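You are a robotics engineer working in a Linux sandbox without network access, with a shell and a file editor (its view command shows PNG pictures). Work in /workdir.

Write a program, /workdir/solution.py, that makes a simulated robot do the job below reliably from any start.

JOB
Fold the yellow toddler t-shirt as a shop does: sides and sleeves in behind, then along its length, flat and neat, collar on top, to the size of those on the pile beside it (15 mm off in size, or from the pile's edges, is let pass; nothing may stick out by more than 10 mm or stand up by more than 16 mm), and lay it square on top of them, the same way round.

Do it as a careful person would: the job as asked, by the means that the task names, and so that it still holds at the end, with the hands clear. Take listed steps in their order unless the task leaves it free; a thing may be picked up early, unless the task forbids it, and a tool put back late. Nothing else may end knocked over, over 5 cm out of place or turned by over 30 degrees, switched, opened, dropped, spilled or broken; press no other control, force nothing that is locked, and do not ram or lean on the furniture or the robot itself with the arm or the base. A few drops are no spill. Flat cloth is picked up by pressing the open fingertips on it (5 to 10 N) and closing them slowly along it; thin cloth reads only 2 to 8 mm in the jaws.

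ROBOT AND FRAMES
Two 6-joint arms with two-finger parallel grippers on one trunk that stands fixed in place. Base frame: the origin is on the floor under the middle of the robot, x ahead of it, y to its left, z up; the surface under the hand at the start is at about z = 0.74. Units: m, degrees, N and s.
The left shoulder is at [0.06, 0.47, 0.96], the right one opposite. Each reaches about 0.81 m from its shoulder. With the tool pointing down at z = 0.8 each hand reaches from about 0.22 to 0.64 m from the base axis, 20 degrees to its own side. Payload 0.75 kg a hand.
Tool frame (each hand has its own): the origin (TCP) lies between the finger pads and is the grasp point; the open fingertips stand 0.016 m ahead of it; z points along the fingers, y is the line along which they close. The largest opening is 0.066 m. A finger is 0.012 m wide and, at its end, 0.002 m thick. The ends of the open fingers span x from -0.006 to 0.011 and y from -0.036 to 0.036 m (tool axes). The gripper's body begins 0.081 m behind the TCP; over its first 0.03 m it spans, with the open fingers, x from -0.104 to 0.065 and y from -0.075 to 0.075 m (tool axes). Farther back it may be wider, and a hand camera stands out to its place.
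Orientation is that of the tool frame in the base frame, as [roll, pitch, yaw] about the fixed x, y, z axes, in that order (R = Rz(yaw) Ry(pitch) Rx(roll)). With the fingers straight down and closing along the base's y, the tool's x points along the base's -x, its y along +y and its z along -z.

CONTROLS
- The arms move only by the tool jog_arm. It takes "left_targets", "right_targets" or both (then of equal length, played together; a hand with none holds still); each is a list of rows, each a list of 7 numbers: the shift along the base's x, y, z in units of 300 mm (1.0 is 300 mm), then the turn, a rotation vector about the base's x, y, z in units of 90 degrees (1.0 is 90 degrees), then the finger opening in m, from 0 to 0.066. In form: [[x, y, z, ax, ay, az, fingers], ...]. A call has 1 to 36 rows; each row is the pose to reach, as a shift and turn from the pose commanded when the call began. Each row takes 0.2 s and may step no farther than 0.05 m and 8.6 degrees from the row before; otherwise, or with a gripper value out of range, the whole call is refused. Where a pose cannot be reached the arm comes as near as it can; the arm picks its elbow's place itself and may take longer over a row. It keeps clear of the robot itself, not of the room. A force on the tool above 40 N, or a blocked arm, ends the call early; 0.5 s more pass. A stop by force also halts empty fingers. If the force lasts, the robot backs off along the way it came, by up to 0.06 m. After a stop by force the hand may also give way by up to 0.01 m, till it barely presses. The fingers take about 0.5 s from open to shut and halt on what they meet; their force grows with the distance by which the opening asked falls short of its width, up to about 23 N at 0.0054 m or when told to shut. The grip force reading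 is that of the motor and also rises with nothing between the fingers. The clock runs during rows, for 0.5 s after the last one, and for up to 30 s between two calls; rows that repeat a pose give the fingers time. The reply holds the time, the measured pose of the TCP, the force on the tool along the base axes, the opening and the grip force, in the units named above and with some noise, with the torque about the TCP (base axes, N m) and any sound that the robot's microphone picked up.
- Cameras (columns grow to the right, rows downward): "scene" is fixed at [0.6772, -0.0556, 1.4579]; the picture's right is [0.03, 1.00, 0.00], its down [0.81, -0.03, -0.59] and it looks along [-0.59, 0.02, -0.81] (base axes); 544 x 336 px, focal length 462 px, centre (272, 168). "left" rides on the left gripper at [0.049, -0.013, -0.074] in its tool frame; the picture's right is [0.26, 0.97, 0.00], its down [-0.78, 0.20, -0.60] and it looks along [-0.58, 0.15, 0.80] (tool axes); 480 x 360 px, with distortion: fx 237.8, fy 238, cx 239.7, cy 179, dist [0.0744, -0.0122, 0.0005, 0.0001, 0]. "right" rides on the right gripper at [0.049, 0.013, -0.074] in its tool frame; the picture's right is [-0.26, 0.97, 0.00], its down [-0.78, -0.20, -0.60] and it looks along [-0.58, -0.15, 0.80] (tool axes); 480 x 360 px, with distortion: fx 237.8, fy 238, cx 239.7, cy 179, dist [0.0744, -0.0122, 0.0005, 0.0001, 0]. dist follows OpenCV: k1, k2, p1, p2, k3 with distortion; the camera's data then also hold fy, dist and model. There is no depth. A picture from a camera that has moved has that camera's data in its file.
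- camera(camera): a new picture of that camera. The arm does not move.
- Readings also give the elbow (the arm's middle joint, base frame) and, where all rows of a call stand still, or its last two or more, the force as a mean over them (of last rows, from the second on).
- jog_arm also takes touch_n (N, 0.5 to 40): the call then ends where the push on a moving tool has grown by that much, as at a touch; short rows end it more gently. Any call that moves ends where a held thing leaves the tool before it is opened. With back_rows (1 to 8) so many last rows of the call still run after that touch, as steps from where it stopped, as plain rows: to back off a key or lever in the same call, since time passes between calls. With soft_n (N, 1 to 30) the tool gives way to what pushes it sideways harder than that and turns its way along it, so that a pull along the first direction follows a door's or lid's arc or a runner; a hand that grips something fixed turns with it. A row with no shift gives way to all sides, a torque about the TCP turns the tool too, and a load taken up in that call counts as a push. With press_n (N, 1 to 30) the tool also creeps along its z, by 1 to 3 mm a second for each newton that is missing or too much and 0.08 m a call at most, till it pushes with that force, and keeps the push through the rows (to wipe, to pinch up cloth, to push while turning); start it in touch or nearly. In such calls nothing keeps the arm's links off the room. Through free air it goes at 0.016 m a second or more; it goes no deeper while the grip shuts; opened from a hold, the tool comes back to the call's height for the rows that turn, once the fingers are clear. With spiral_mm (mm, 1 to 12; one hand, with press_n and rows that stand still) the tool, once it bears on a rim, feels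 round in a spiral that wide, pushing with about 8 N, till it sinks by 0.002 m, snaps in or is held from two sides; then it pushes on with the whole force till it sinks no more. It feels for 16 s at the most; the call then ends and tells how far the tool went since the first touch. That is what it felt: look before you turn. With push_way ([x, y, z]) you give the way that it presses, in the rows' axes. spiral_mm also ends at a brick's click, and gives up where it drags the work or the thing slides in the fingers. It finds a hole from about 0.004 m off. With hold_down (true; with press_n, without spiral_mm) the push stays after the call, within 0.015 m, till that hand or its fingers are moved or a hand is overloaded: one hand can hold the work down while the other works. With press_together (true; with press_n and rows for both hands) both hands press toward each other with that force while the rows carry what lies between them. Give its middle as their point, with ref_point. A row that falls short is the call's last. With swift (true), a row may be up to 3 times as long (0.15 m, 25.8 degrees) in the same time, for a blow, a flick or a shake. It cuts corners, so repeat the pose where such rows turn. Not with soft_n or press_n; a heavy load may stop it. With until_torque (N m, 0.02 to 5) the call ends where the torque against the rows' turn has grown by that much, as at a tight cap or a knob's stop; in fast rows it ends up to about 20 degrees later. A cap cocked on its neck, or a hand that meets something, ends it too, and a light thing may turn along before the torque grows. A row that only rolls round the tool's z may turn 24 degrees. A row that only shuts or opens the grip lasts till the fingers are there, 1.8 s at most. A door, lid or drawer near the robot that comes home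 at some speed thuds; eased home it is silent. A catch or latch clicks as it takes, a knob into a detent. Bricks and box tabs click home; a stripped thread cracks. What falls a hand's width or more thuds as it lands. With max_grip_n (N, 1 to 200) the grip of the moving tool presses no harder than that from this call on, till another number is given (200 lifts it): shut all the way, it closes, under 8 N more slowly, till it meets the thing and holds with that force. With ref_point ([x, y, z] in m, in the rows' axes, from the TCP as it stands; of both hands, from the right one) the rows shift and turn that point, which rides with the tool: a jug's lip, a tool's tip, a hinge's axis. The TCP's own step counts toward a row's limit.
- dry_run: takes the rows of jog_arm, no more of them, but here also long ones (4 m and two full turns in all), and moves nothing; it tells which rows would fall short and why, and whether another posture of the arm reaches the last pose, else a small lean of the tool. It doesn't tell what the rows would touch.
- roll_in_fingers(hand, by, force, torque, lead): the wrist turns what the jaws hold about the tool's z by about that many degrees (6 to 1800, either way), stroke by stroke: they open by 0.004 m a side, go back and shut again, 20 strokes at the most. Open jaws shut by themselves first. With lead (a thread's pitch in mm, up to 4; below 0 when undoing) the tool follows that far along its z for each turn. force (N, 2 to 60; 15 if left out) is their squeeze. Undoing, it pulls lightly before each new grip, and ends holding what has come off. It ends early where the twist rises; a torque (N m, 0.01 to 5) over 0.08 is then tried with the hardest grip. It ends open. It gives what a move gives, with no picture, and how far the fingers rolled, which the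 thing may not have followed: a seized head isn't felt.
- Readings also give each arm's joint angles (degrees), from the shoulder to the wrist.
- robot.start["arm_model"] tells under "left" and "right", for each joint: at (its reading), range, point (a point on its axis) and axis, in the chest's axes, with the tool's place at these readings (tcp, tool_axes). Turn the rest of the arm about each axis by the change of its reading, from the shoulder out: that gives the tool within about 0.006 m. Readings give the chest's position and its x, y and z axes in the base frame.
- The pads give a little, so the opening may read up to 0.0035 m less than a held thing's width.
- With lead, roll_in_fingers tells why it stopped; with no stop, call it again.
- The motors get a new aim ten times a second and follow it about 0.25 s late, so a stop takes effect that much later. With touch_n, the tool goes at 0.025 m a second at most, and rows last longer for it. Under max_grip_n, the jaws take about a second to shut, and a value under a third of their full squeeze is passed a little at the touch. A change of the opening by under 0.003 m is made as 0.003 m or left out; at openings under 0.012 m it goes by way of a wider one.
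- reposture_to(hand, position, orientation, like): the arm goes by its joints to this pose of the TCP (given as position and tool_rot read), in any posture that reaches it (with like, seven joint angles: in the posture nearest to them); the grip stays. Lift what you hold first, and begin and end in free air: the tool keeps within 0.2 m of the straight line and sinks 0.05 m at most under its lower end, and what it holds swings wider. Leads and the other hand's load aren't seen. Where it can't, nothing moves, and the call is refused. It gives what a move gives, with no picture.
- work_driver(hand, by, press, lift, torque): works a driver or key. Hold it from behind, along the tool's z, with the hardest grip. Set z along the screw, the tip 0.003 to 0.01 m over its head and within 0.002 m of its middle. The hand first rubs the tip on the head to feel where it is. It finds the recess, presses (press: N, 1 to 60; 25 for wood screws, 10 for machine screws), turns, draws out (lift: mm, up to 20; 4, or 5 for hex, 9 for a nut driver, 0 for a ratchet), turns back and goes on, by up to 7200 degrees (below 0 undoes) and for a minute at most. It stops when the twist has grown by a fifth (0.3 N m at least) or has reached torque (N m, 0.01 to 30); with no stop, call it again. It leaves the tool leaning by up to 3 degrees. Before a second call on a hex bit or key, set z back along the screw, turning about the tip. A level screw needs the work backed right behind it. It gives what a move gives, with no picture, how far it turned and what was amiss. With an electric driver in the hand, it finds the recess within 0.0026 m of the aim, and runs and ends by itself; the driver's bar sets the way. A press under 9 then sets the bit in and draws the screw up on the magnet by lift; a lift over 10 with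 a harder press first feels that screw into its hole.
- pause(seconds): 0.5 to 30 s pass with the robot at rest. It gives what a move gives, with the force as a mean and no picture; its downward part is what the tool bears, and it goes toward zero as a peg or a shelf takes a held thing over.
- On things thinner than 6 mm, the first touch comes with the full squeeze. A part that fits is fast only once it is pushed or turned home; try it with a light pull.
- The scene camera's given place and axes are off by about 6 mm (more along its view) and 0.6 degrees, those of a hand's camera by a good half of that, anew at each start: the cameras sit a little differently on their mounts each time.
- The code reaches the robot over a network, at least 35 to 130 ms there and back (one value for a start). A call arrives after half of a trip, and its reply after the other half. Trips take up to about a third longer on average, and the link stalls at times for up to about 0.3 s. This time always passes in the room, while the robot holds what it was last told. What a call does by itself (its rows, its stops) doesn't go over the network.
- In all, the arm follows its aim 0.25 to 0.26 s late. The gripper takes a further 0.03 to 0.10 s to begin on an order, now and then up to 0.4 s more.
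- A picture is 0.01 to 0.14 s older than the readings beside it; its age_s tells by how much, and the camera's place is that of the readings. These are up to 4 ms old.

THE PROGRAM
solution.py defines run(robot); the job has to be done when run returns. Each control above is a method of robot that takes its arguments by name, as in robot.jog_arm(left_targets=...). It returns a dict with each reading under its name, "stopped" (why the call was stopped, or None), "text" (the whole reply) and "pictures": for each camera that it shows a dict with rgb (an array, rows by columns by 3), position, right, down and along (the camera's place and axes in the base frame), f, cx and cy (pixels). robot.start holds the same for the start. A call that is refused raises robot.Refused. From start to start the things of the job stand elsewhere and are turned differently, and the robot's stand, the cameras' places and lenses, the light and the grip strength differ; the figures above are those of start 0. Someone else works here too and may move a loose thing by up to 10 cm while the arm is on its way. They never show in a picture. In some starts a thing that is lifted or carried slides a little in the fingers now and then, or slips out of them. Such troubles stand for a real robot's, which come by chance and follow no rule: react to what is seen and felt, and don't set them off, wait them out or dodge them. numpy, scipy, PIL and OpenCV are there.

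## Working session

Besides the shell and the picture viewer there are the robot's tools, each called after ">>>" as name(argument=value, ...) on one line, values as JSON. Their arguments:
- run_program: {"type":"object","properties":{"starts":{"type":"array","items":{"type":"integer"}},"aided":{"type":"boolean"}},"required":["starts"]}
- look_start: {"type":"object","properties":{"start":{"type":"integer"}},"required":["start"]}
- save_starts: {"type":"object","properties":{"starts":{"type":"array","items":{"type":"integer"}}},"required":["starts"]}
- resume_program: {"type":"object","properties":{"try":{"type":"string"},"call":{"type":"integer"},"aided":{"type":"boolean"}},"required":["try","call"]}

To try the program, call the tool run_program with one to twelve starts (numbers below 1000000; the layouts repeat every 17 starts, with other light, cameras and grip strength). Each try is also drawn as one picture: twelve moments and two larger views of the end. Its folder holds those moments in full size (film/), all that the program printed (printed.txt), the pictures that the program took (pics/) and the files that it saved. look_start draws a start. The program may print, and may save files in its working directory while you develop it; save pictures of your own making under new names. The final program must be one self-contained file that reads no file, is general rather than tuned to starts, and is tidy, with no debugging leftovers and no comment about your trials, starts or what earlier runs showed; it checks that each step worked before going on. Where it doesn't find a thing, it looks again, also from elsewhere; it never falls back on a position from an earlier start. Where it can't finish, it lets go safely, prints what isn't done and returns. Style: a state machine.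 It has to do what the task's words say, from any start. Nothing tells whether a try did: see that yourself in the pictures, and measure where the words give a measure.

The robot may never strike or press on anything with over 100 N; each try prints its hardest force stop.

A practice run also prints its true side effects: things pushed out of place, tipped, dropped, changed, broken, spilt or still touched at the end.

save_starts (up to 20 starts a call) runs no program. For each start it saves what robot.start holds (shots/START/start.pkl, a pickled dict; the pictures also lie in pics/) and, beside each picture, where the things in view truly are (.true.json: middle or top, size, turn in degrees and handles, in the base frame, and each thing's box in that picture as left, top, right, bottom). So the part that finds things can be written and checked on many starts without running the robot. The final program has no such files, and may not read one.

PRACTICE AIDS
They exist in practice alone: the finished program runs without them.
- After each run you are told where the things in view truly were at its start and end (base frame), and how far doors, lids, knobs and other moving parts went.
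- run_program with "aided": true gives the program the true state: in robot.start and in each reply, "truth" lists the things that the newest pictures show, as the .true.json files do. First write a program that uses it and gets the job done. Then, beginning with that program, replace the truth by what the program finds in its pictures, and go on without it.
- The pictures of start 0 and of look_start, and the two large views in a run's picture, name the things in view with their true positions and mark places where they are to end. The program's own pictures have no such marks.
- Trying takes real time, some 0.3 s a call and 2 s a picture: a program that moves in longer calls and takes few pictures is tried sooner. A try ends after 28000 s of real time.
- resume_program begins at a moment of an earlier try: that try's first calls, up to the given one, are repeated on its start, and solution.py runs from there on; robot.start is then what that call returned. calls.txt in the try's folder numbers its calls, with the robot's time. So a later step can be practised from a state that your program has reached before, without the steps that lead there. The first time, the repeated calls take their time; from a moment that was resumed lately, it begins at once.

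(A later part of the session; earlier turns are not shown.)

```bash
cd /workdir/dev; cat see3.py
```

```text
import scipy.ndimage as ndi

# Half outline of a flat toddler t-shirt (along from the hem, across from the middle), m.
PATTERN = np.array([[0, 0], [0, 150.3], [233, 150.4], [217, 188], [298.5, 239.4], [311, 225.7], [350, 155.4], [389.4, 61.8],
                    [400.5, 50.3], [389.3, 27.7], [385.7, 0]]) / 1000
# Half outline of a shirt folded as in a shop, in shares of its length and width.
FOLDED = np.array([[-0.5, 0], [-0.487, 0.29], [-0.455, 0.445], [-0.395, 0.48], [0.335, 0.5], [0.4, 0.43], [0.447, 0.315],
                   [0.5, 0.265], [0.47, 0.15], [0.46, 0]])
LENGTH = PATTERN[:, 0].max()
OUTLINE = np.vstack([PATTERN, PATTERN[-2:0:-1] * [1, -1]])


def off_outline(points, polygon):
    """Signed distance of points from a polygon (outside > 0) and the outward normals there."""
    sides = np.roll(polygon, -1, 0) - polygon
    d = points[:, None] - polygon
    r = d - np.clip((d * sides).sum(-1) / (sides * sides).sum(-1), 0, 1)[..., None] * sides
    length = np.linalg.norm(r, axis=-1)
    k, i = length.argmin(1), np.arange(len(points))
    normal = (sides[:, ::-1] * [-1, 1] / np.linalg.norm(sides, axis=1)[:, None])[k]
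    return length[i, k] * np.sign((r[i, k] * normal).sum(1)), normal


class View:
    """One picture, its colour masks and the pose of its camera."""

    def __init__(self, picture, arm=None):
        self.arm = arm
        self.K = np.array([[picture["f"], 0, picture["cx"]], [0, picture.get("fy", picture["f"]), picture["cy"]], [0, 0, 1.0]])
        self.dist = np.array(picture.get("dist", np.zeros(5)), float)
        self.given = (np.array(picture["position"], float),
                      Rot.from_matrix(np.array([picture["right"], picture["down"], picture["along"]]).T).as_matrix())
        self.c, self.R = self.given
        self.nudge = np.zeros(6)
        self.raw = picture["rgb"]
        if arm is not None:
            p, tool, J, _ = arm.fk(arm.q)
            self.chain = np.zeros((6, 12))
            self.chain[:3, :6] = J[:3] + np.cross(J[3:].T, self.c - p).T
            self.chain[3:, :6] = J[3:]
            self.chain[:3, 6:9] = self.chain[3:, 9:] = tool
            self.q, self.opening = arm.q.copy(), arm.opening
        self.place()
        rgb = cv2.GaussianBlur(picture["rgb"].astype(np.float32), (0, 0), 0.7)
        top, low = rgb.max(2), rgb.min(2)
        pale = (low > 0.62 * top) & (top > 0.6 * np.percentile(top, 97))
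        white = np.median(rgb[pale], 0) if pale.sum() > 500 else np.full(3, np.percentile(top, 97) * 0.9)
        self.rgb = rgb = rgb / white
        r, g, b = rgb[..., 0], rgb[..., 1], rgb[..., 2]
        self.yellow = tidy((g - b > 0.22 * r) & (g > 0.60 * r) & (g < r) & (r > 0.45), 200)
        self.blue = tidy((b > 1.3 * r) & (b > 1.05 * g) & (b > 0.2), 200)
        self.dark = (rgb.max(2) < 0.55) & ~self.blue & ~self.yellow
        self.table = (rgb.min(2) > 0.5) & (rgb.min(2) > 0.75 * rgb.max(2))
        self.hand = ndi.binary_dilation(tidy(ndi.binary_opening(self.dark & (g < 1.12 * r + 0.02), iterations=3), 3000), iterations=2)

    def place(self):
        """Update the camera pose from the arm's calibration."""
        c, R = self.given
        if self.arm is not None:
            p0, R0 = self.arm.fk(self.q)[:2]
            p1, R1 = self.arm.fk(self.q + self.arm.offsets)[:2]
            c = p1 + R1 @ (R0.T @ (c - p0) + self.arm.mount[:3])
            R = R1 @ rotv(self.arm.mount[3:]) @ R0.T @ R
        self.c, self.R = c + self.nudge[:3], rotv(self.nudge[3:]) @ R

    def rays(self, pixels):
        if not len(pixels):
            return np.zeros((0, 3))
        flat = cv2.undistortPointsIter(pixels.reshape(-1, 1, 2).astype(float), self.K, self.dist, None, None, (3, 20, 1e-8))
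        return np.c_[flat.reshape(-1, 2), np.ones(len(pixels))]

    def hit(self, rays, z):
        d = rays @ self.R.T
        return self.c + d * ((z - self.c[2]) / np.minimum(d[:, 2], -1e-3))[:, None]

    def pixels(self, points):
        return self.project((points - self.c) @ self.R)

    def project(self, q):
        flat = q[..., :2] / np.maximum(q[..., 2:], 1e-3)
        r2 = np.minimum((flat * flat).sum(-1, keepdims=True), 4)
        return flat * (1 + self.dist[0] * r2 + self.dist[1] * r2 * r2) * self.K[[0, 1], [0, 1]] + self.K[:2, 2]

    def sample(self, image, points):
        uv = self.pixels(points).astype(np.float32)
        return cv2.remap(image.astype(np.float32), uv[..., 0], uv[..., 1], cv2.INTER_LINEAR)

    def border(self, mask, tone, ground):
        """Rays through the border of a mask where the ground mask lies beyond it, and rays a pixel farther along it."""
        contours = cv2.findContours(mask.astype(np.uint8), cv2.RETR_EXTERNAL, cv2.CHAIN_APPROX_NONE)[0]
        if not contours:
            return np.zeros((2, 0, 3))
        at = np.concatenate([c[::2, 0] for c in contours])
        gy, gx = np.gradient(cv2.GaussianBlur(mask.astype(np.float32), (0, 0), 2))
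        out = -np.c_[gx[at[:, 1], at[:, 0]], gy[at[:, 1], at[:, 0]]]
        out /= np.linalg.norm(out, axis=1)[:, None] + 1e-9
        line = (at[:, None] + np.arange(-4, 5.1, 0.5)[None, :, None] * out[:, None]).astype(np.float32)
        profile = cv2.remap(tone, line[..., 0], line[..., 1], cv2.INTER_LINEAR)
        inner, outer = profile[:, :3].mean(1)[:, None], profile[:, -3:].mean(1)[:, None]
        shift = 0.5 * np.clip((profile - outer) / np.maximum(inner - outer, 1e-3), 0, 1).sum(1) - 4.25
        good = cv2.remap(ground.astype(np.uint8), line[:, -4:, 0], line[:, -4:, 1], cv2.INTER_NEAREST).all(1)
        good &= (line.min(1) > 1).all(1) & (line.max(1) < np.array(mask.shape[::-1]) - 2).all(1)
        edge, along = (at + shift[:, None] * out)[good], out[good, ::-1] * [-1, 1]
        return np.array([self.rays(edge), self.rays(edge + along)])

    def fingertips(self):
        """Pairs of a fingertip's corner and the ray on which it shows, both in the tool frame."""
        found, (c, R) = [], self.arm.camera
        for side in (-1, 1):
            corner = np.array([0.0076, side * (self.opening / 2 + 0.0011), 0.0181])
            at, behind = self.project((np.array([corner, corner + [0, side * 0.002, -0.004]]) - c) @ R)
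            origin = at.astype(int) - [38, 48]
            patch = self.rgb[origin[1]:origin[1] + 76, origin[0]:origin[0] + 76].max(2)
            dark = patch < 0.55 * np.percentile(patch, 70)
            blobs, count = ndi.label(ndi.binary_opening(dark))
            if count == 1 and 0.02 < dark.mean() < 0.45:
                pixels = np.argwhere(dark & ndi.binary_dilation(blobs > 0, iterations=3))[:, ::-1]
                ahead = pixels @ unit(at - behind)
                found.append((corner, unit(R @ self.rays(origin + pixels[ahead > ahead.max() - 1.5].mean(0)[None])[0])))
        return found

    def yellow_border(self, on_pile=False):
        return self.border(self.yellow, self.rgb[..., 1] - self.rgb[..., 2], ~(self.hand | self.yellow) if on_pile else self.table)

    def blue_border(self):
        r, g, b = self.rgb.transpose(2, 0, 1)
        return self.border(self.blue, b - (r + g) / 2, ~(self.hand | self.yellow | self.blue) & (r < 1.4 * b))

    def seams(self, points):
        """How much darker than its surroundings the yellow cloth is at these points, and where it is seen."""
        cloth = cv2.erode(self.yellow.astype(np.float32), np.ones((3, 3)))
        red = self.rgb[..., 0] * cloth
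        around = cv2.GaussianBlur(red, (0, 0), 4) / (cv2.GaussianBlur(cloth, (0, 0), 4) + 1e-6)
        return self.sample(np.clip(cloth - red / (around + 1e-6), -0.06, 0.06), points), self.sample(cloth, points)

    def edges(self, border, z, radius=0.0):
        """Rows of x, y and the outward normal along an edge that is rounded about the height z."""
        points, ahead = self.hit(border[0], z), self.hit(border[1], z)
        normal = (ahead - points)[:, 1::-1] * [-1, 1]
        normal /= np.linalg.norm(normal, axis=1)[:, None] + 1e-12
        slant = ((points - self.c)[:, :2] * normal).sum(1) / (self.c[2] - z)
        rows = np.c_[points[:, :2] - normal * radius * (np.hypot(1, slant) - 1)[:, None], normal]
        return rows[np.linalg.norm(points - self.c, axis=1) < 3 * (self.c[2] - z)]


def tidy(mask, least):
    labels, count = ndi.label(ndi.binary_opening(mask))
    keep = np.bincount(labels.ravel(), minlength=count + 1) >= least
    keep[0] = False
    return keep[labels]


def rough_shirt(views):
    """Pose (x, y, yaw) at which the pattern best covers the yellow in the views."""
    cell, xs, ys = 0.01, np.arange(-0.1, 1.1, 0.01), np.arange(-0.8, 0.8, 0.01)
    grid = np.stack(np.broadcast_arrays(xs[:, None], ys[None], TABLE), -1)
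    votes = sum(v.sample(np.where(v.yellow, 1.0, np.where(v.dark, 0.0, -1.0)), grid) for v in views)
    votes = np.clip(votes, -1.5, 1.5).astype(np.float32)
    best = (-np.inf, None)
    for yaw in np.radians(np.arange(-180, 180, 4)):
        shape = (OUTLINE - [0.2, 0]) @ plane(yaw).T
        stamp = np.zeros((65, 65), np.float32)
        cv2.fillPoly(stamp, [np.round((shape[:, ::-1] / cell + 32) * 8).astype(np.int32)], 1, shift=3)
        _, score, _, (j, i) = cv2.minMaxLoc(cv2.matchTemplate(votes, stamp, cv2.TM_CCORR))
        if score > best[0]:
            best = (score, np.r_[np.array([xs[i + 32], ys[j + 32]]) - plane(yaw) @ [0.2, 0], yaw], score / stamp.sum())
    return best[1], best[2]


def plane(yaw):
    return np.array([[math.cos(yaw), -math.sin(yaw)], [math.sin(yaw), math.cos(yaw)]])


ARM_SPREAD = np.r_[np.radians([1.0, 0.6, 0.6, 3.0, 1.5, 2.0]), [0.003] * 3, np.radians([0.3] * 3)]
HAND_SPREAD = np.r_[[0.001] * 3, np.radians([0.15] * 3)]
SCENE_SPREAD = np.r_[[0.008] * 3, np.radians([0.7] * 3)]


def fit_shirt(groups, poses, arms=()):
    """Fit the pattern to the yellow borders. Each group of views has its own shirt pose; the given
    arms are calibrated along the way. Returns the poses and, per group, each view's share of good points."""
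    views = [(k, v, v.yellow_border()[0, ::2]) for k, group in enumerate(groups) for v in group]
    tips = [(v.arm, *tip) for _, v, _ in views if v.arm in arms and v.opening > 0.02 for tip in v.fingertips()]
    poses = np.array(poses, float)
    first_arm = poses.size
    first_view = first_arm + 12 * len(arms)
    size = first_view + 6 * len(views)
    spread = np.concatenate([np.full(first_arm, 1.0)] + [ARM_SPREAD] * len(arms) + [SCENE_SPREAD if v.arm is None else HAND_SPREAD for _, v, _ in views])
    for width in (0.03, 0.03, 0.02, 0.015, 0.01, 0.007, 0.005, 0.003, 0.002, 0.002, 0.002, 0.002):
        now = np.concatenate([np.zeros(first_arm)] + [np.r_[a.offsets, a.mount] for a in arms] + [v.nudge for _, v, _ in views])
        H, g, shares = np.diag(spread ** -2), -now / spread ** 2, []
        for n, (k, view, rays) in enumerate(views):
            view.place()
            P = view.hit(rays, TABLE + 0.003)
            turn, arm_of = plane(poses[k, 2]), P[:, :2] - poses[k, :2]
            miss, normal = off_outline(arm_of @ turn, OUTLINE)
            normal, d = normal @ turn.T, P - view.c
            m = np.c_[normal, -(normal * d[:, :2]).sum(1) / d[:, 2]]
            twist = np.c_[m, np.cross(d, m)]
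            J = np.zeros((len(P), size))
            J[:, 3 * k:3 * k + 3] = np.c_[-normal, normal[:, 0] * arm_of[:, 1] - normal[:, 1] * arm_of[:, 0]]
            J[:, first_view + 6 * n:][:, :6] = twist
            if view.arm in arms:
                J[:, first_arm + 12 * arms.index(view.arm):][:, :12] = twist @ view.chain
            noise = 0.0015 + np.linalg.norm(d, axis=1) * np.linalg.norm(m, axis=1) / view.K[0, 0]
            weight = (noise ** 2 + width ** 2) ** -1 * (1 + (miss / (1.5 * width)) ** 2) ** -2
            H += J.T @ (J * weight[:, None])
            g -= J.T @ (miss * weight)
            near = np.abs(miss) < 0.1
            shares.append((k, (np.abs(miss) < 0.004).sum(), near.sum()))
        for arm, corner, ray in tips:
            ray, d = rotv(arm.mount[3:]) @ ray, corner - arm.camera[0] - arm.mount[:3]
            across = np.eye(3) - np.outer(ray, ray)
            miss = across @ d
            J = np.c_[across, np.cross(np.eye(3), d).T]
            weight = 0.001 ** -2 * (1 + miss @ miss / (0.7 * width) ** 2) ** -2
            k = first_arm + 12 * arms.index(arm) + 6
            H[k:k + 6, k:k + 6] += weight * J.T @ J
            g[k:k + 6] += weight * J.T @ miss
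        step = np.linalg.solve(H, g)
        poses += step[:first_arm].reshape(-1, 3)
        for n, arm in enumerate(arms):
            arm.offsets = arm.offsets + step[first_arm + 12 * n:][:6]
            arm.mount = arm.mount + step[first_arm + 12 * n + 6:][:6]
        for n, (_, view, _) in enumerate(views):
            view.nudge = view.nudge + step[first_view + 6 * n:][:6]
    for _, view, _ in views:
        view.place()
    return poses, shares


def match(edges, polygon, pose):
    """How far each edge point lies outside the polygon at that pose, and whether it faces the same way."""
    turn = plane(pose[2])
    miss, normal = off_outline((edges[:, :2] - pose[:2]) @ turn, polygon)
    return miss, (normal * (edges[:, 2:] @ turn)).sum(1) > 0.7


def fit_outline(edges, shape, guess, slack, search=0.0):
    """Fit x, y, yaw and the sizes of shape(*sizes) to edge points, after a search of shifts up to the given one.
    Returns them with the edge points that agree."""
    guess, slack = np.array(guess, float), np.array(slack, float)
    p = guess.copy()
    if len(edges) < 10:
        return p, edges[:0]
    if search:
        few, polygon = edges[::1 + len(edges) // 80], shape(*p[3:])
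        steps = np.arange(-round(search / 0.008), round(search / 0.008) + 1) * 0.008
        shifts = np.stack(np.meshgrid(steps, steps, [0], [0], [0])[:4], -1).reshape(-1, 4)
        miss, same = match((few - shifts[:, None]).reshape(-1, 4), polygon, p)
        score = (same * np.exp(-(miss / 0.007) ** 2)).reshape(len(shifts), -1).mean(1)
        p[:2] += shifts[np.argmax(score - 0.05 * (shifts ** 2).sum(1) / search ** 2), :2]
    for width in (0.015, 0.012, 0.008, 0.006, 0.004, 0.004, 0.003):
        miss, same = match(edges, shape(*p[3:]), p)
        J = np.array([match(edges, shape(*q[3:]), q)[0] - miss for q in p + 1e-5 * np.eye(len(p))]).T.clip(-2e-5, 2e-5) / 1e-5
        weight = same * (1 + (miss / width) ** 2) ** -2 / (0.004 ** 2 + width ** 2)
        p -= np.linalg.solve(J.T @ (J * weight[:, None]) + np.diag(slack ** -2), J.T @ (miss * weight) + (p - guess) / slack ** 2)
    miss, same = match(edges, shape(*p[3:]), p)
    return p, edges[same & (abs(miss) < 0.004)]


def half_outline(hem=None, top=None):
    """One side of the shirt: flat, or folded in along a line at these distances from the middle."""
    if hem is None:
        return PATTERN
    shoulder = np.interp(top, PATTERN[7:5:-1, 1], PATTERN[7:5:-1, 0])
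    return np.vstack([[[0, 0], [0, hem], [shoulder, top]], PATTERN[7:]])


def joined(left, right):
    return np.vstack([left, right[-2:0:-1] * [1, -1]])


def strip_outline(left_hem, left_top, right_hem, right_top, short=0.0):
    """The shirt with both sides in, less a length at its lower end; the origin stays at the hem."""
    polygon = joined(half_outline(left_hem, left_top), half_outline(right_hem, right_top))
    polygon[polygon[:, 0] == 0, 0] = short
    return polygon


def pack_outline(length, width):
    """A folded shirt about its middle, the collar ahead."""
    return joined(FOLDED, FOLDED) * [length, width]


def patch_middle(views, colour, z):
    """Middle and area of the largest patch of a colour, seen as lying at the height z."""
    xs, ys = np.arange(0.0, 1.0, 0.005), np.arange(-0.9, 0.9, 0.005)
    grid = np.stack(np.broadcast_arrays(xs[:, None], ys[None], z), -1)
    votes = sum(v.sample(np.where(getattr(v, colour), 1.0, np.where(v.dark, 0.0, -0.9)), grid)
                * (np.linalg.norm(grid - v.c, axis=-1) < 2.5 * (v.c[2] - z)) for v in views)
    labels, count = ndi.label(votes > 0)
    if not count:
        return None, 0.0
    patch = labels == 1 + np.bincount(labels.ravel())[1:].argmax()
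    return grid[patch].mean(0)[:2], patch.sum() * 0.005 ** 2


def fit_pack(edges, middle, size=(0.195, 0.176)):
    """Fit a folded shirt that may be turned any way: x, y, yaw, length, width, and the edge points that agree."""
    edges = edges[np.linalg.norm(edges[:, :2] - middle, axis=1) < 0.18]
    yaw = np.angle(((edges[:, 2] + 1j * edges[:, 3]) ** 4).sum()) / 4
    fits = [fit_outline(edges, pack_outline, [*middle, yaw + k * math.pi / 2, *size], [0.05, 0.05, 0.2, 0.01, 0.01]) for k in (0, 1, -1, 2)]
    scores = [np.exp(-(match(good, pack_outline(*p[3:]), p)[0] / 0.002) ** 2).sum() for p, good in fits]
    LOG(f"    turns {np.round(scores)}")
    return fits[np.argmax(scores)]


def find_collar(views, frame, z):
    """Where the neck's seams show near the frame's far end: the back of the neck (u, v), the turn, and how clearly."""
    cell, half = 0.001, 75
    us, vs = np.arange(-0.06, 0.2, cell), np.arange(-0.14, 0.14, cell)
    grid = np.stack(np.broadcast_arrays(us[:, None], vs[None], z), -1) @ frame.R.T + frame.o
    seen = [view.seams(grid) for view in views]
    front, back = np.linspace(-0.055, 0.055, 50), np.linspace(-0.036, 0.036, 20)
    lines = [np.c_[-0.059 + 11.5 * front ** 2 + 500 * front ** 4, front], np.c_[-0.016 + 2.5 * back ** 2, back]]
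    best = (-np.inf,)
    for yaw in np.radians(np.arange(-15, 15.1, 3)):
        stamp = np.zeros((2 * half + 1,) * 2, np.float32)
        cv2.polylines(stamp, [np.round((line @ plane(yaw).T / cell + half)[:, ::-1] * 8).astype(np.int32) for line in lines], False, 1, 1, shift=3)
        stamp = cv2.GaussianBlur(stamp / stamp.sum(), (0, 0), 1.5)
        dark, cover = (sum(cv2.matchTemplate(pair[k], stamp, cv2.TM_CCORR) for pair in seen) for k in (0, 1))
        _, score, _, (j, i) = cv2.minMaxLoc(dark / np.maximum(cover, 1.0))
        best = max(best, (score, us[i + half], vs[j + half], math.degrees(yaw)))
    return np.array(best[1:3]), best[3], best[0]
```

```bash
cd /workdir/dev; cat exp5.py; cat e11.py
```

```text
Nip = namedtuple("Nip", "at out width rot")
STAGE = Frame([0.282, 0.0], 0)
PILE_TOP = TABLE + 0.04
NECK = PATTERN[-1, 0]

def frame_of(p): return Frame(p[:2], math.degrees(p[2]))
def pose_of(F): return [*F.o[:2], math.radians(F.yaw)]
def placed(F, polygon): return polygon @ F.R[:2, :2].T + F.o[:2]
def tilted(yaw, toward, lean): return rotv(np.cross(toward, UP) * math.radians(lean)) @ attitude(yaw)
def yellow_edges(views, z, radius=0.0): return np.concatenate([v.edges(v.yellow_border(), z, radius) for v in views])
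def near(edges, at, radius): return edges[np.linalg.norm(edges[:, :2] - at[:2], axis=1) < radius]
def nip(arm, at, out, width, R, scoop=4.0):
    R = rotv(np.cross(UP, out) * math.radians(scoop)) @ R
    return Nip(at, out, width, arm.within_reach(at + out * 0.025, R, R[:, 1]))
def jaws(n, share, z, push=0.0):
    y = n.rot[:, 1] * np.sign(n.rot[:, 1] @ n.out); half = n.width * share / 2
    tip = n.at + y * half; tip[2] = n.at[2] + z + abs(y[2]) * half + 0.006 * abs(n.rot[2, 0])
    return Pose(tip, n.rot, 2 * half, push)
def corners(M):
    def keep(E):
        u, v = ((E[:, :2] - M.o[:2]) @ M.R[:2, :2]).T
        return E[(u > -0.05) | (abs(v) > 0.06)]
    return keep
PACKED = np.array([(-.5, 0), (-.5, .44), (-.46, .5), (.41, .5), (.43, .45), (.45, .33), (.5, .28), (.455, .15), (.44, 0)])
def packed(length, width): return joined(PACKED, PACKED) * [length, width]
def mm(x): return np.round(1000 * np.asarray(x, float)).astype(int).tolist()

class Job:
    def __init__(s, robot, c):
        s.g = Rig(robot); s.arms = s.g.arms; s.c = c; s.folds = {"left": (), "right": ()}
    def things(s):
        t = s.g.seen["truth"]; t = t["things"] if isinstance(t, dict) else t
        return {x["name"].split()[1]: x for x in t}
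    def check(s, tag, F):
        T = s.g.truth()
        if T: LOG(f"    FIT {tag} neck err {mm((F.at(NECK + 0.002, 0) - T['neck'])[:2])} at {F.o.round(3)} {F.yaw:.1f}")
    def snap(s, cams=HANDS): return [View(s.g.pic(c), s.arms.get(c)) for c in cams]
    def view(s, poses, tag="view"):
        s.g.go(poses, tag=tag, step=0.045, turn=8)
        return s.snap(list(poses))
    def view_from(s, x, y, z, yaw, lean):
        return s.view({h: Pose(np.array([x, a.side * y, z]), attitude(-a.side * yaw, lean), 0.066) for h, a in s.arms.items()})
    def fit_flat(s, V):
        P, sh = fit_shirt(s.groups + [V], s.poses + [rough_shirt(V)[0]], list(s.arms.values()))
        for a in s.arms.values(): a.goal = Pose(*a.where(), a.goal.grip)
        s.groups.append(V); s.poses = list(P); s.F = frame_of(P[-1]); s.check("flat", s.F)
    def survey(s):
        V = [View(p, s.arms.get(c)) for c, p in s.g.robot.start["pictures"].items()]
        for v in [(0.42, 0.13, 1.10, 0, 0), (0.34, 0.14, 0.95, 25, -10), (0.42, 0.17, 1.02, 75, 5), (0.50, 0.17, 0.95, 35, 15)]:
            V += s.view_from(*v)
        s.groups, s.poses = [], []; s.fit_flat(V); s.size = np.array([0.199, 0.18]); s.drags = s.slides = 0
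        return "stage"
    def stage(s):
        g, F = s.g, s.F
        if s.drags == 2 or (abs(F.o[0] - STAGE.o[0]) < 0.008 and abs(F.at(0.3, 0)[1]) < 0.016 and abs(F.yaw) < 4.5): return "left_hem"
        def at(Fr, z, push=0):
            tips = {h: Fr.at(0.30, a.side * 0.135, z) for h, a in s.arms.items()}
            return {h: Pose(tips[h], a.within_reach(tips[h], attitude(Fr.yaw - a.side * 45)), 0.0, push) for h, a in s.arms.items()}
        N = Frame(STAGE.o - [0, 0.3 * math.sin(math.radians(-0.1 * F.yaw)), 0], -0.1 * F.yaw); s.drags += 1
        g.go(at(F, 0.03), hold=1, learn=1, tag="hover", step=0.045)
        g.go(at(F, 0.004), at(F, 0.004, 2), at(N, 0.004, 2), at(N, 0.004, 2), at(N, 0.004), at(N, 0.012), at(N, 0.04), step=0.012, tag="drag")
        s.fit_flat(s.view_from(0.55, 0.15, 0.95, 20, 10) + s.view_from(0.36, 0.14, 1.0, 0, -5))
        return "stage"
    def outline(s): return joined(half_outline(*s.folds["left"]), half_outline(*s.folds["right"]))
    def pinch(s, nips, polygon, edge=(0.743, 0.0), hover=0.04, tag="pinch", force=8, tries=3, depth=0.002, search=0.04, aside={}, keep=None):
        g = s.g; nips = dict(nips); done = {}; base = dict(nips)
        P = lambda f, z, push=0: {h: jaws(n, f, z, push) for h, n in nips.items()}
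        for attempt in range(tries):
            for look in range(2):
                g.go({**P(1, hover + 0.03 * (look == 0)), **aside}, {**P(1, hover), **aside}, hold=1, learn=1, tag=tag + " hover", step=0.045, turn=8); far = 0
                for h, n in nips.items():
                    E = near(yellow_edges(s.snap([h]), *edge), n.at, 0.1); shape = polygon - base[h].at[:2]
                    if keep: E = keep(E)
                    p, good = fit_outline(E, lambda: shape, [*n.at[:2], 0], [0.02, 0.02, 0.12 if search > 0.03 else 0.03], search)
                    LOG(f"    NEAR {tag} {h} {mm(p[:2] - base[h].at[:2])} {math.degrees(p[2]):.1f} {len(good)}/{len(E)} span {np.linalg.eigvalsh(good[:, 2:].T @ good[:, 2:]).round()}")
                    if len(good) >= 20:
                        far = max(far, np.linalg.norm(p[:2] - n.at[:2])); nips[h] = n._replace(at=np.r_[p[:2], n.at[2]] - 0.004 * attempt * n.out)
                if far < 0.045: break
            g.go(P(1, hover * 0.8), P(1, 0.014), P(1, depth), P(1, depth, 2), step=0.015, hold=1, tag=tag + " press")
            for h in nips:
                a = s.arms[h]; give = float(a.fk(a.q)[2][2] ** 2 @ a.GIVE)
                a.bias[2] += np.clip((a.force[2] - force) * give, -0.007, 0.006)
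            g.play({h: [jaws(n, f, depth, 2) for f in [1, 1, *np.linspace(1, 0, 9)[1:], 0, 0]] for h, n in nips.items()}, tag=tag + " shut"); s.snap(list(nips))
            LOG("    PINCH " + tag + " " + str({h: s.arms[h].opening for h in nips}))
            for h in list(nips):
                s.arms[h].bias[2] = 0
                if s.arms[h].opening > 0.0008: done[h] = nips.pop(h)
            if not nips: break
            g.go({h: g.now(h, UP * 0.03, push=0, grip=0.02) for h in nips}, tag="again"); aside = {}
        return {**nips, **done}
    def swing(s, ends, height=0.8, n=18, **kw):
        paths = {}
        for h, end in ends.items():
            a = s.g.now(h, push=0); r = np.linalg.norm((end.tip - a.tip)[:2]) / 2; paths[h] = []
            for t in np.linspace(0, 1, n + 1)[1:]:
                tip = a.tip + (end.tip - a.tip) * (1 - math.cos(math.pi * t)) / 2 + UP * height * r * math.sin(math.pi * t)
                paths[h].append(Pose(tip, s.arms[h].within_reach(tip, blend(a, end, t).rot), 0.0))
        s.g.play(paths, learn=0.7, **kw)
    def let_go(s, hands, ahead, opening, sweep, rise=0.0, tag="off", shift=0.0, peek=False):
        g = s.g; d = ahead * sweep + UP * rise; first = ahead * shift
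        g.go({h: g.now(h, first, grip=opening) for h in hands}, n=2, tag="open")
        if peek: s.snap(hands)
        g.go({h: g.now(h, d - first) for h in hands}, {h: g.now(h, d - first + UP * 0.06) for h in hands}, step=0.03, n=3, tag=tag)
    def hem(s, h):
        F, a, c = s.F, s.arms[h], s.c["hem"][h == "right"]; V = a.side * F.R[:, 1]; other = HANDS[a.side > 0]; gather = c["hg"]
        u, v = c["hu"], PATTERN[1, 1] - gather
        aside = {other: Pose(np.array([0.33, -a.side * 0.24, 1.0]), attitude(0, -5), 0.066)}
        s.pinch({h: nip(a, F.at(u, a.side * v), V, gather + 0.016, attitude(F.yaw))}, placed(F, s.outline()), tag="hem", aside=aside, search=0.024)
        end = lambda off, z: Pose(F.at(u + 0.003, a.side * (s.size[1] + off - v), z), tilted(F.yaw, V, c["hl"]), 0.0)
        s.swing({h: end(c["ho"] - c["over"], c["hz"] + 0.008 * (c["over"] > 0))}, n=12, tag="arc")
        if c["over"]: s.g.go({h: end(c["ho"], c["hz"])}, n=2, tag="back")
        s.snap([h]); s.corner(h, "held")
        s.let_go([h], -V, c["hop"], c["hs"], c["hr"], peek=True); s.snap([h]); s.corner(h, "free")
    def corner(s, h, tag):
        T = s.g.truth(); a = s.arms[h]
        if T:
            own = (np.array(T["own_corners"][:2]) - s.F.o) @ s.F.R * [1, a.side, 1]
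            LOG(f"    CORNER {h} {tag} {mm(own[own[:, 1].argmax()])} tip {mm((a.where()[0] - s.F.o) @ s.F.R * [1, a.side, 1])} top {mm(T['top_z'] - TABLE)} o {a.opening}")
    def sleeve(s, h):
        F, a, c = s.F, s.arms[h], s.c; U, V = F.R[:, 0], a.side * F.R[:, 1]; other = HANDS[a.side > 0]
        u, v = 0.292, PATTERN[4, 1] - c["sg"]; d = -0.025 * U
        s.pinch({h: nip(a, F.at(u, a.side * v) + d, V, c["sg"] + 0.013, attitude(F.yaw))}, placed(F, s.outline()) + d[:2], tag="sleeve")
        s.swing({h: Pose(F.at(u, a.side * (s.size[1] + (0.028 if a.side > 0 else 0.018) - v), 0.02 if a.side > 0 else 0.028), attitude(F.yaw), 0.0)}, tag="arc")
        s.let_go([h], -V, c["so"], c["ss"], 0.004); s.folds[h] = (s.size[1] / 2,) * 2
    def left_hem(s): s.hem("left"); return "left_sleeve"
    def left_sleeve(s):
        s.sleeve("left")
        V = s.view({"left": Pose(np.array([0.54, 0.03, 0.98]), attitude(0, 0), 0.066)}, "half") + s.snap(["right"]); E = yellow_edges(V, 0.744, 0.003)
        p, good = fit_outline(E, lambda a, b: joined(half_outline(a, b), PATTERN), [*pose_of(s.F), *s.folds["left"]], [0.03, 0.03, 0.1, 0.015, 0.015], 0.024)
        LOG(f"    HALF moved {mm(p[:2] - s.F.o[:2])} {math.degrees(p[2]) - s.F.yaw:.1f} folds {mm(p[3:])} {len(good)}/{len(E)}")
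        s.F = frame_of(p); s.folds["left"] = tuple(p[3:]); s.check("half", s.F); s.g.save("half")
        s.g.go({"left": Pose(np.array([0.42, 0.19, 1.0]), attitude(0, 0), 0.066)}, step=0.045, tag="clear")
        return "right_hem"
    def right_hem(s): s.hem("right"); return "right_sleeve"
    def right_sleeve(s):
        s.sleeve("right"); s.g.go({"right": Pose(np.array([0.50, -0.12, 0.92]), attitude(0, 0), 0.066)}, step=0.045, tag="clear")
        return "length"
    def pair(s, F, u, half, z, grip, lean=0.0, tilt=16):
        U, W = F.R[:, 0], F.R[:, 1]
        return {h: Pose(F.at(u, a.side * half, z), rotv(np.cross(U, UP) * math.radians(lean)) @ tilted(F.yaw + a.side * 90, -a.side * W, tilt), grip) for h, a in s.arms.items()}
    def length(s):
        g, c = s.g, s.c
        V = s.view(s.pair(s.F, 0.17, 0.11, 0.21, 0.066), "strip"); E = yellow_edges(V, 0.746, 0.005)
        p, good = fit_outline(E, strip_outline, [*pose_of(s.F), *s.folds["left"], *s.folds["right"], 0], [0.03, 0.03, 0.1, 0.015, 0.015, 0.015, 0.015, 0.005], 0.024)
        LOG(f"    STRIP moved {mm(p[:2] - s.F.o[:2])} {math.degrees(p[2]) - s.F.yaw:.1f} folds {mm(p[3:])} {len(good)}/{len(E)}")
        s.corner("left", "strip"); s.corner("right", "strip")
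        F = frame_of(p); s.check("strip", F); g.save("strip"); U, W = F.R[:, 0], F.R[:, 1]; polygon = strip_outline(*p[3:]); gather = c["lg"]
        edge = {"left": p[3], "right": p[5]}; R = s.pair(F, 0, 0, 0, 0)
        nips = s.pinch({h: nip(a, F.at(p[7] + gather, a.side * (edge[h] - c["lv"])), -U, gather + 0.014, R[h].rot, c["ls"]) for h, a in s.arms.items()},
                       placed(F, polygon), edge=(0.746, 0.005), hover=0.045, tag="length", force=7, search=0.016)
        g.save("hem"); T0 = g.truth(); half = (nips["left"].at - nips["right"].at) @ W / 2; grip_u = p[7] + gather
        mid = (nips["left"].at + nips["right"].at) / 2; C = Frame(mid, F.yaw); back = c["back"]
        g.go(*[s.pair(C, u, half, z, 0.0) for u, z in [(0, 0.03), (-0.5 * back, 0.08), (-back, 0.125), (0.01 - back, 0.16), (0.08 - back, 0.172), (0.16 - back, 0.155)]], step=0.028, learn=0.5, tag="pull")
        at = F.at(NECK - 0.045 - back, 0); E = near(yellow_edges(s.snap(), 0.746, 0.005), at, 0.14); shape = polygon - [NECK, 0]
        q, good = fit_outline(E, lambda: shape, [*at[:2], p[2]], [0.03, 0.02, 0.05], 0.04)
        LOG(f"    COLLAR {mm(q[:2] - at[:2])} {math.degrees(q[2] - p[2]):.1f} {len(good)}/{len(E)} held {[a.opening for a in s.arms.values()]}")
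        F = frame_of(q); F = Frame(F.at(-NECK, 0), F.yaw); s.check("collar", F); g.pic("scene")
        F = Frame(F.at(0, (p[4] - p[6]) / 2), F.yaw); U = F.R[:, 0]; end = LENGTH - c["short"] - grip_u; z = c["lz"]
        g.go(s.pair(F, end - 0.055, half, 0.125, 0.0), s.pair(F, end - 0.02, half, 0.08, 0.0, c["ll"] / 2), s.pair(F, end, half, z, 0.0, c["ll"]), step=0.022, hold=1, learn=0.8, tag="over"); s.snap(); g.truth()
        s.let_go(HANDS, U, c["lo"], c["lsw"], 0.004)
        V = s.view(s.pair(F, 0.29, 0.10, 0.17, 0.066), "pack") + s.view(s.pair(F, 0.335, 0.10, 0.17, 0.066), "pack")
        s.pack_size = np.array([0.192, 0.178]); s.find_pack(V, Frame(F.at(LENGTH - s.size[0] / 2, 0), F.yaw), "pack"); g.save("pack")
        return "crease" if c["crease"] else "pile"
    def crease(s):
        g, F = s.g, s.pack; L, B = s.pack_size; path = []
        at = lambda u, v, z: {"right": Pose(F.at(u, v, z), s.arms["right"].within_reach(F.at(u, v, z), attitude(F.yaw)), 0.066)}
        g.go({"left": Pose(np.array([0.40, 0.25, 0.90]), attitude(0, 0), 0.066), "right": Pose(F.at(0, -0.1, 0.15), attitude(20), 0.066)}, step=0.045, turn=8, tag="crease hover")
        g.go(at(0.016 - L / 2, -0.04, 0.06), hold=1, learn=1, step=0.045, turn=8, tag="crease hover")
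        for u, v in [(0.016 - L / 2, -0.04), (0.016 - L / 2, 0.04), (0.06, 0.036), (0.06, -0.036)]: path += [at(u, v, 0.05), at(u, v, 0.004), at(u, v, 0.004), at(u, v, 0.05)]
        g.go(*path, step=0.04, tag="crease"); s.snap(["right"]); s.result("creased", F)
        return "pile"
    def over_pile(s, P, v=0.035): return Pose(P.at(0.025, v, 0.20), tilted(P.yaw - 90, P.R[:, 1], -5), 0.066)
    def find_pack(s, V, M, tag):
        E = corners(M)(near(yellow_edges(V, 0.753, 0.010), M.o, 0.2))
        p, good = fit_outline(E, packed, [*pose_of(M), *s.pack_size], [0.03, 0.03, 0.2, 0.012, 0.012], 0.032)
        LOG(f"    FIND {tag} {mm((np.r_[p[:2], 0] - M.o) @ M.R)[:2]} {math.degrees(p[2]) - M.yaw:.1f} size {mm(p[3:])} at {p[:2].round(3)} {len(good)}/{len(E)}")
        s.pack, s.pack_size = frame_of(p), p[3:]; s.result(tag, s.pack)
    def pile(s):
        g = s.g
        g.go({"left": Pose(np.array([0.40, 0.25, 0.90]), attitude(0, 0), 0.066), "right": Pose(np.array([0.40, -0.33, 1.05]), attitude(-90, -5), 0.066)}, step=0.045, turn=8, tag="pile0")
        V = s.snap(["right"]); middle, area = patch_middle(V, "blue", PILE_TOP - 0.01); B = s.things()["blue"]
        E = np.concatenate([v.edges(v.blue_border(), PILE_TOP - 0.009, 0.008) for v in V]); p, good = fit_pack(E, middle); s.P = frame_of(p); s.P.o[2] = PILE_TOP
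        LOG(f"    PILE err {mm(p[:2] - B['centre'][:2])} {s.P.yaw - B['yaw'] - 90:.1f} size {mm(p[3:])} {len(good)}/{len(E)} {B['centre']} {B['yaw'] + 90}")
        s.T = Frame(B["centre"], B["yaw"] + 90); s.T.o[2] = PILE_TOP
        if np.linalg.norm(s.T.o - s.P.o) > 0.015 or abs(s.T.yaw - s.P.yaw) > 4: s.P = s.T
        return "slide"
    def slide(s):
        g, c, a, F = s.g, s.c, s.arms["right"], s.pack; G = Frame(s.P.at(0, 0.178 + c["gap"]), s.P.yaw); G.o[0] = max(G.o[0], 0.275)
        a.reach = 0.592; far = np.linalg.norm((G.at(0, 0.085) - a.shoulder)[:2])
        if far > 0.61: c["es"] = 4; G = Frame(s.P.at(0, 0.184), s.P.yaw)
        turn = G.yaw - F.yaw; z = c["sz"]
        at = lambda t, z: {"right": Pose(F.o + (G.o - F.o) * t + UP * z, attitude(F.yaw + turn * t), 0.066)}
        g.go({"right": Pose(F.at(0, 0, 0.15) - [0, 0.1 * (s.slides == 0), 0], attitude(F.yaw), 0.066)}, at(0, 0.09), at(0, 0.055), step=0.045, turn=8, hold=1, learn=1, tag="slide hover")
        g.go(at(0, z), step=0.02, hold=1, tag="slide press")
        g.go(*[at(t, z) for t in np.linspace(0, 1, 5)[1:]], step=0.015, turn=7, hold=2, tag="slide")
        g.go(at(1, 0.07), step=0.02, tag="up")
        V = s.view({"right": s.over_pile(G, 0.04)}, "slid") + s.view({"right": s.over_pile(G, -0.03)}, "slid"); s.find_pack(V, G, "slid"); g.save("slid")
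        off = (s.pack.o - G.o) @ G.R; s.slides += 1
        return "slide" if s.slides < 2 and (abs(off[0]) > 0.007 or abs(off[1]) > 0.01 or abs(s.pack.yaw - G.yaw) > 3.5) else "haul"
    def haul(s):
        g, c, a, F, P = s.g, s.c, s.arms["right"], s.pack, s.P; inner = c["inner"]; B = s.pack_size[1]; D = -P.R[:, 1]
        eye = {"left": Pose(np.array([0.40, 0.21, 0.85]), attitude(-90, 30), 0.066)}
        n = s.pinch({"right": nip(a, F.at(0, B / 2 - inner), F.R[:, 1], inner + 0.018, attitude(F.yaw), c["es"])}, placed(F, packed(*s.pack_size)),
                    edge=(0.753, 0.01), hover=0.06, tag="edge", depth=0.004, force=6, search=0.0, keep=corners(F), aside=eye)["right"]
        g.save("edge"); u0, v0 = ((n.at - P.o) @ P.R)[:2]; end = inner - B / 2 - c["slack"]; fl = c["fl"]
        share = lambda v: np.clip((v - 0.06) / (v0 - 0.06), 0, 1)
        def pose(v, z, lean):
            tip = P.at(u0 * share(v), v, z - 0.04)
            return Pose(tip, a.within_reach(tip, tilted(P.yaw + (F.yaw - P.yaw) * share(v), D, lean)), 0.0)
        g.go({"right": pose(v0 - 0.005, 0.035, 8)}, {"right": pose(v0 - 0.03, 0.07, fl / 2)}, step=0.018, learn=0.5, tag="lift"); g.pic("left"); g.pic("right"); LOG(f"    LIFTED {a.opening}")
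        for bl in (c["bl"], c["bl"] + 12, c["bl"] + 25, 0):
            if g.can_reach("right", [pose(0.1, 0.1, 0), pose(0.0, 0.1, bl / 2), pose(end, 0.06, bl), pose(end - 0.05, 0.07, bl)]): break
        way = {"A": [[(v0 - 0.08, 0.095, fl), (0.09, 0.10, fl)], [(0.03, 0.10, fl / 2)], [(end + 0.035, 0.08, bl / 2)]],
               "B": [[(v0 - 0.08, 0.10, fl), (0.09, 0.115, fl)], [(0.02, 0.135, fl / 2)], [(-0.02, 0.125, bl / 3), (end + 0.015, 0.09, 0.7 * bl)]],
               "C": [[(v0 - 0.08, 0.11, fl), (0.10, 0.14, fl)], [(0.035, 0.165, fl / 2)], [(-0.015, 0.14, bl / 3), (end + 0.015, 0.09, 0.7 * bl)]]}[c["way"]] + [[(end, c["ez"], bl)]]
        for part in way:
            g.go(*[{"right": pose(*w)} for w in part], step=0.018, learn=0.5, tag="haul", hold=int(part is way[-1]))
            g.pic("scene"); g.pic("left"); LOG(f"    BLUE {s.things().get('blue', {}).get('centre')}")
        LOG(f"    HELD {a.opening} lean {bl}"); s.snap(["right"]); s.result("held", s.T)
        s.let_go(["right"], D, 0.02, 0.05, 0.008, shift=0.004)
        s.inspect("laid"); g.save("laid")
        return "pat"
    def result(s, tag, F):
        T = s.g.truth(); loc = lambda q: mm((np.array(q) - F.o) @ F.R); B = s.things().get("blue", {})
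        if T: LOG(f"    RESULT {tag} top {mm(T['top_z'] - F.o[2])} c {loc(T['centre'])} box {[loc(q) for q in T['corners']]} neck {loc(T['neck'])} own {[loc(q) for q in T['own_corners']]} blue {B.get('centre')} {B.get('yaw')}")
    def inspect(s, tag):
        for v in (-0.05, 0.0, 0.05): s.view({"right": s.over_pile(s.P, v)}, tag)
        s.result(tag, s.T); s.g.pic("left")
    def on_pile(s, u, v, z, yaw=0.0, grip=0.066):
        P = s.P
        return {"right": Pose(P.at(u, v, z), tilted(P.yaw - 90 + yaw, P.R[:, 0], -10 * (P.at(u, v)[0] < 0.28)), grip)}
    def pat(s):
        g, c, at = s.g, s.c, s.on_pile; path = []
        g.go(at(-0.045, 0.0, 0.06), hold=1, learn=1, step=0.045, turn=8, tag="pat hover")
        if c["stroke"]:
            for u in (-0.045, 0.04): path += [at(u, 0.0, 0.06), at(u, -0.015, c["stroke"] + 0.004), at(u, -0.04, c["stroke"]), at(u, -0.075, c["stroke"]), at(u, -0.115, c["stroke"]), at(u, -0.115, 0.06)]
            g.go(*path, at(-0.045, -0.07, 0.06), step=0.035, tag="stroke"); s.snap(["right"]); s.result("stroked", s.T); path = []
        for u, v in [(-0.047, -0.068), (-0.047, -0.025), (-0.047, 0.025), (-0.047, 0.068), (0.036, 0.062), (0.036, 0.0), (0.036, -0.062)]: path += [at(u, v, 0.05), at(u, v, c["pz"]), at(u, v, c["pz"]), at(u, v, 0.05)]
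        g.go(*path, step=0.045, tag="pat"); s.inspect("patted"); g.save("patted")
        return "nudge"
    def nudge(s):
        g, c, at = s.g, s.c, s.on_pile; z = c["nz"]
        for du, dv, turn in c["nudges"]:
            g.go(at(0, 0, 0.055), hold=1, learn=1, step=0.045, turn=8, tag="nudge hover")
            g.go(at(0, 0, z), at(0, 0, z), at(du, dv, z, turn), at(du, dv, z, turn), at(du, dv, 0.05, turn), step=0.02, n=2, tag="nudge"); s.snap(["right"]); s.result(f"nudged {mm([du, dv])} {turn}", s.T)
        s.view({"right": s.over_pile(s.P, 0.0)}, "end")
        return None
H = dict(hg=0.023, hu=0.017, ho=0.016, over=0.0, hz=0.016, hl=0, hop=0.018, hs=0.035, hr=0.0)
HEMS = [dict(H, hl=35, ho=0.012, hz=0.012, hop=0.02, hr=0.008), dict(H, hg=0.014, hz=0.014), dict(H, hop=0.03, hs=0.001, hz=0.02, ho=0.012),
        dict(H, hg=0.016, hl=35, ho=0.012, hz=0.012, hr=0.008), dict(H, over=0.02, hz=0.010), dict(H, hu=0.04, hl=25, ho=0.012, hr=0.004)]
BASE = dict(sg=0.025, so=0.02, ss=0.025, lg=0.02, lv=0.022, ls=6, back=0.045, short=0.018, lz=0.04, ll=0, lo=0.024, lsw=0.025,
            sz=0.010, es=8, slack=0.004, ez=0.06)
KEYS = "way bl fl inner gap crease stroke pz nz".split()
VARIANTS = [
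    ("A", -30, 0, .030, .010, 0, 0.0, 0.008, 0.008),
    ("A", -55, 25, .036, .025, 1, 0.022, 0.004, 0.004),
    ("A", 0, 25, .030, .010, 0, 0.026, 0.008, 0.012),
    ("A", -45, 0, .036, .010, 1, 0.0, 0.004, 0.008),
    ("B", -30, 25, .030, .025, 1, 0.022, 0.008, 0.004),
    ("B", -55, 0, .030, .010, 0, 0.0, 0.004, 0.012),
    ("B", 0, 0, .036, .025, 1, 0.026, 0.008, 0.008),
    ("B", -45, 25, .036, .010, 0, 0.0, 0.004, 0.004),
    ("C", -30, 0, .036, .010, 0, 0.022, 0.008, 0.012),
    ("C", -55, 25, .030, .010, 1, 0.0, 0.004, 0.008),
    ("C", -45, 0, .030, .025, 0, 0.026, 0.008, 0.004),
    ("C", -30, 25, .026, .025, 1, 0.0, 0.004, 0.012),
]
def run(robot):
    k = (start_no() // 17) % 12; v = dict(zip(KEYS, VARIANTS[k])); hems = [k % 6, (k + 1 + 2 * (k // 6)) % 6]
    c = dict(BASE, **v, hem=[HEMS[i] for i in hems], nudges=[(0.015, 0, 0), (0, -0.015, 0)] if k % 2 else [(0, 0.015, 0), (0, 0, 8)]); LOG(str(v) + " hems " + str(hems))
    job = Job(robot, c); state = "survey"
    try:
        while state: state = getattr(job, state)()
    finally: job.g.save("last")
```

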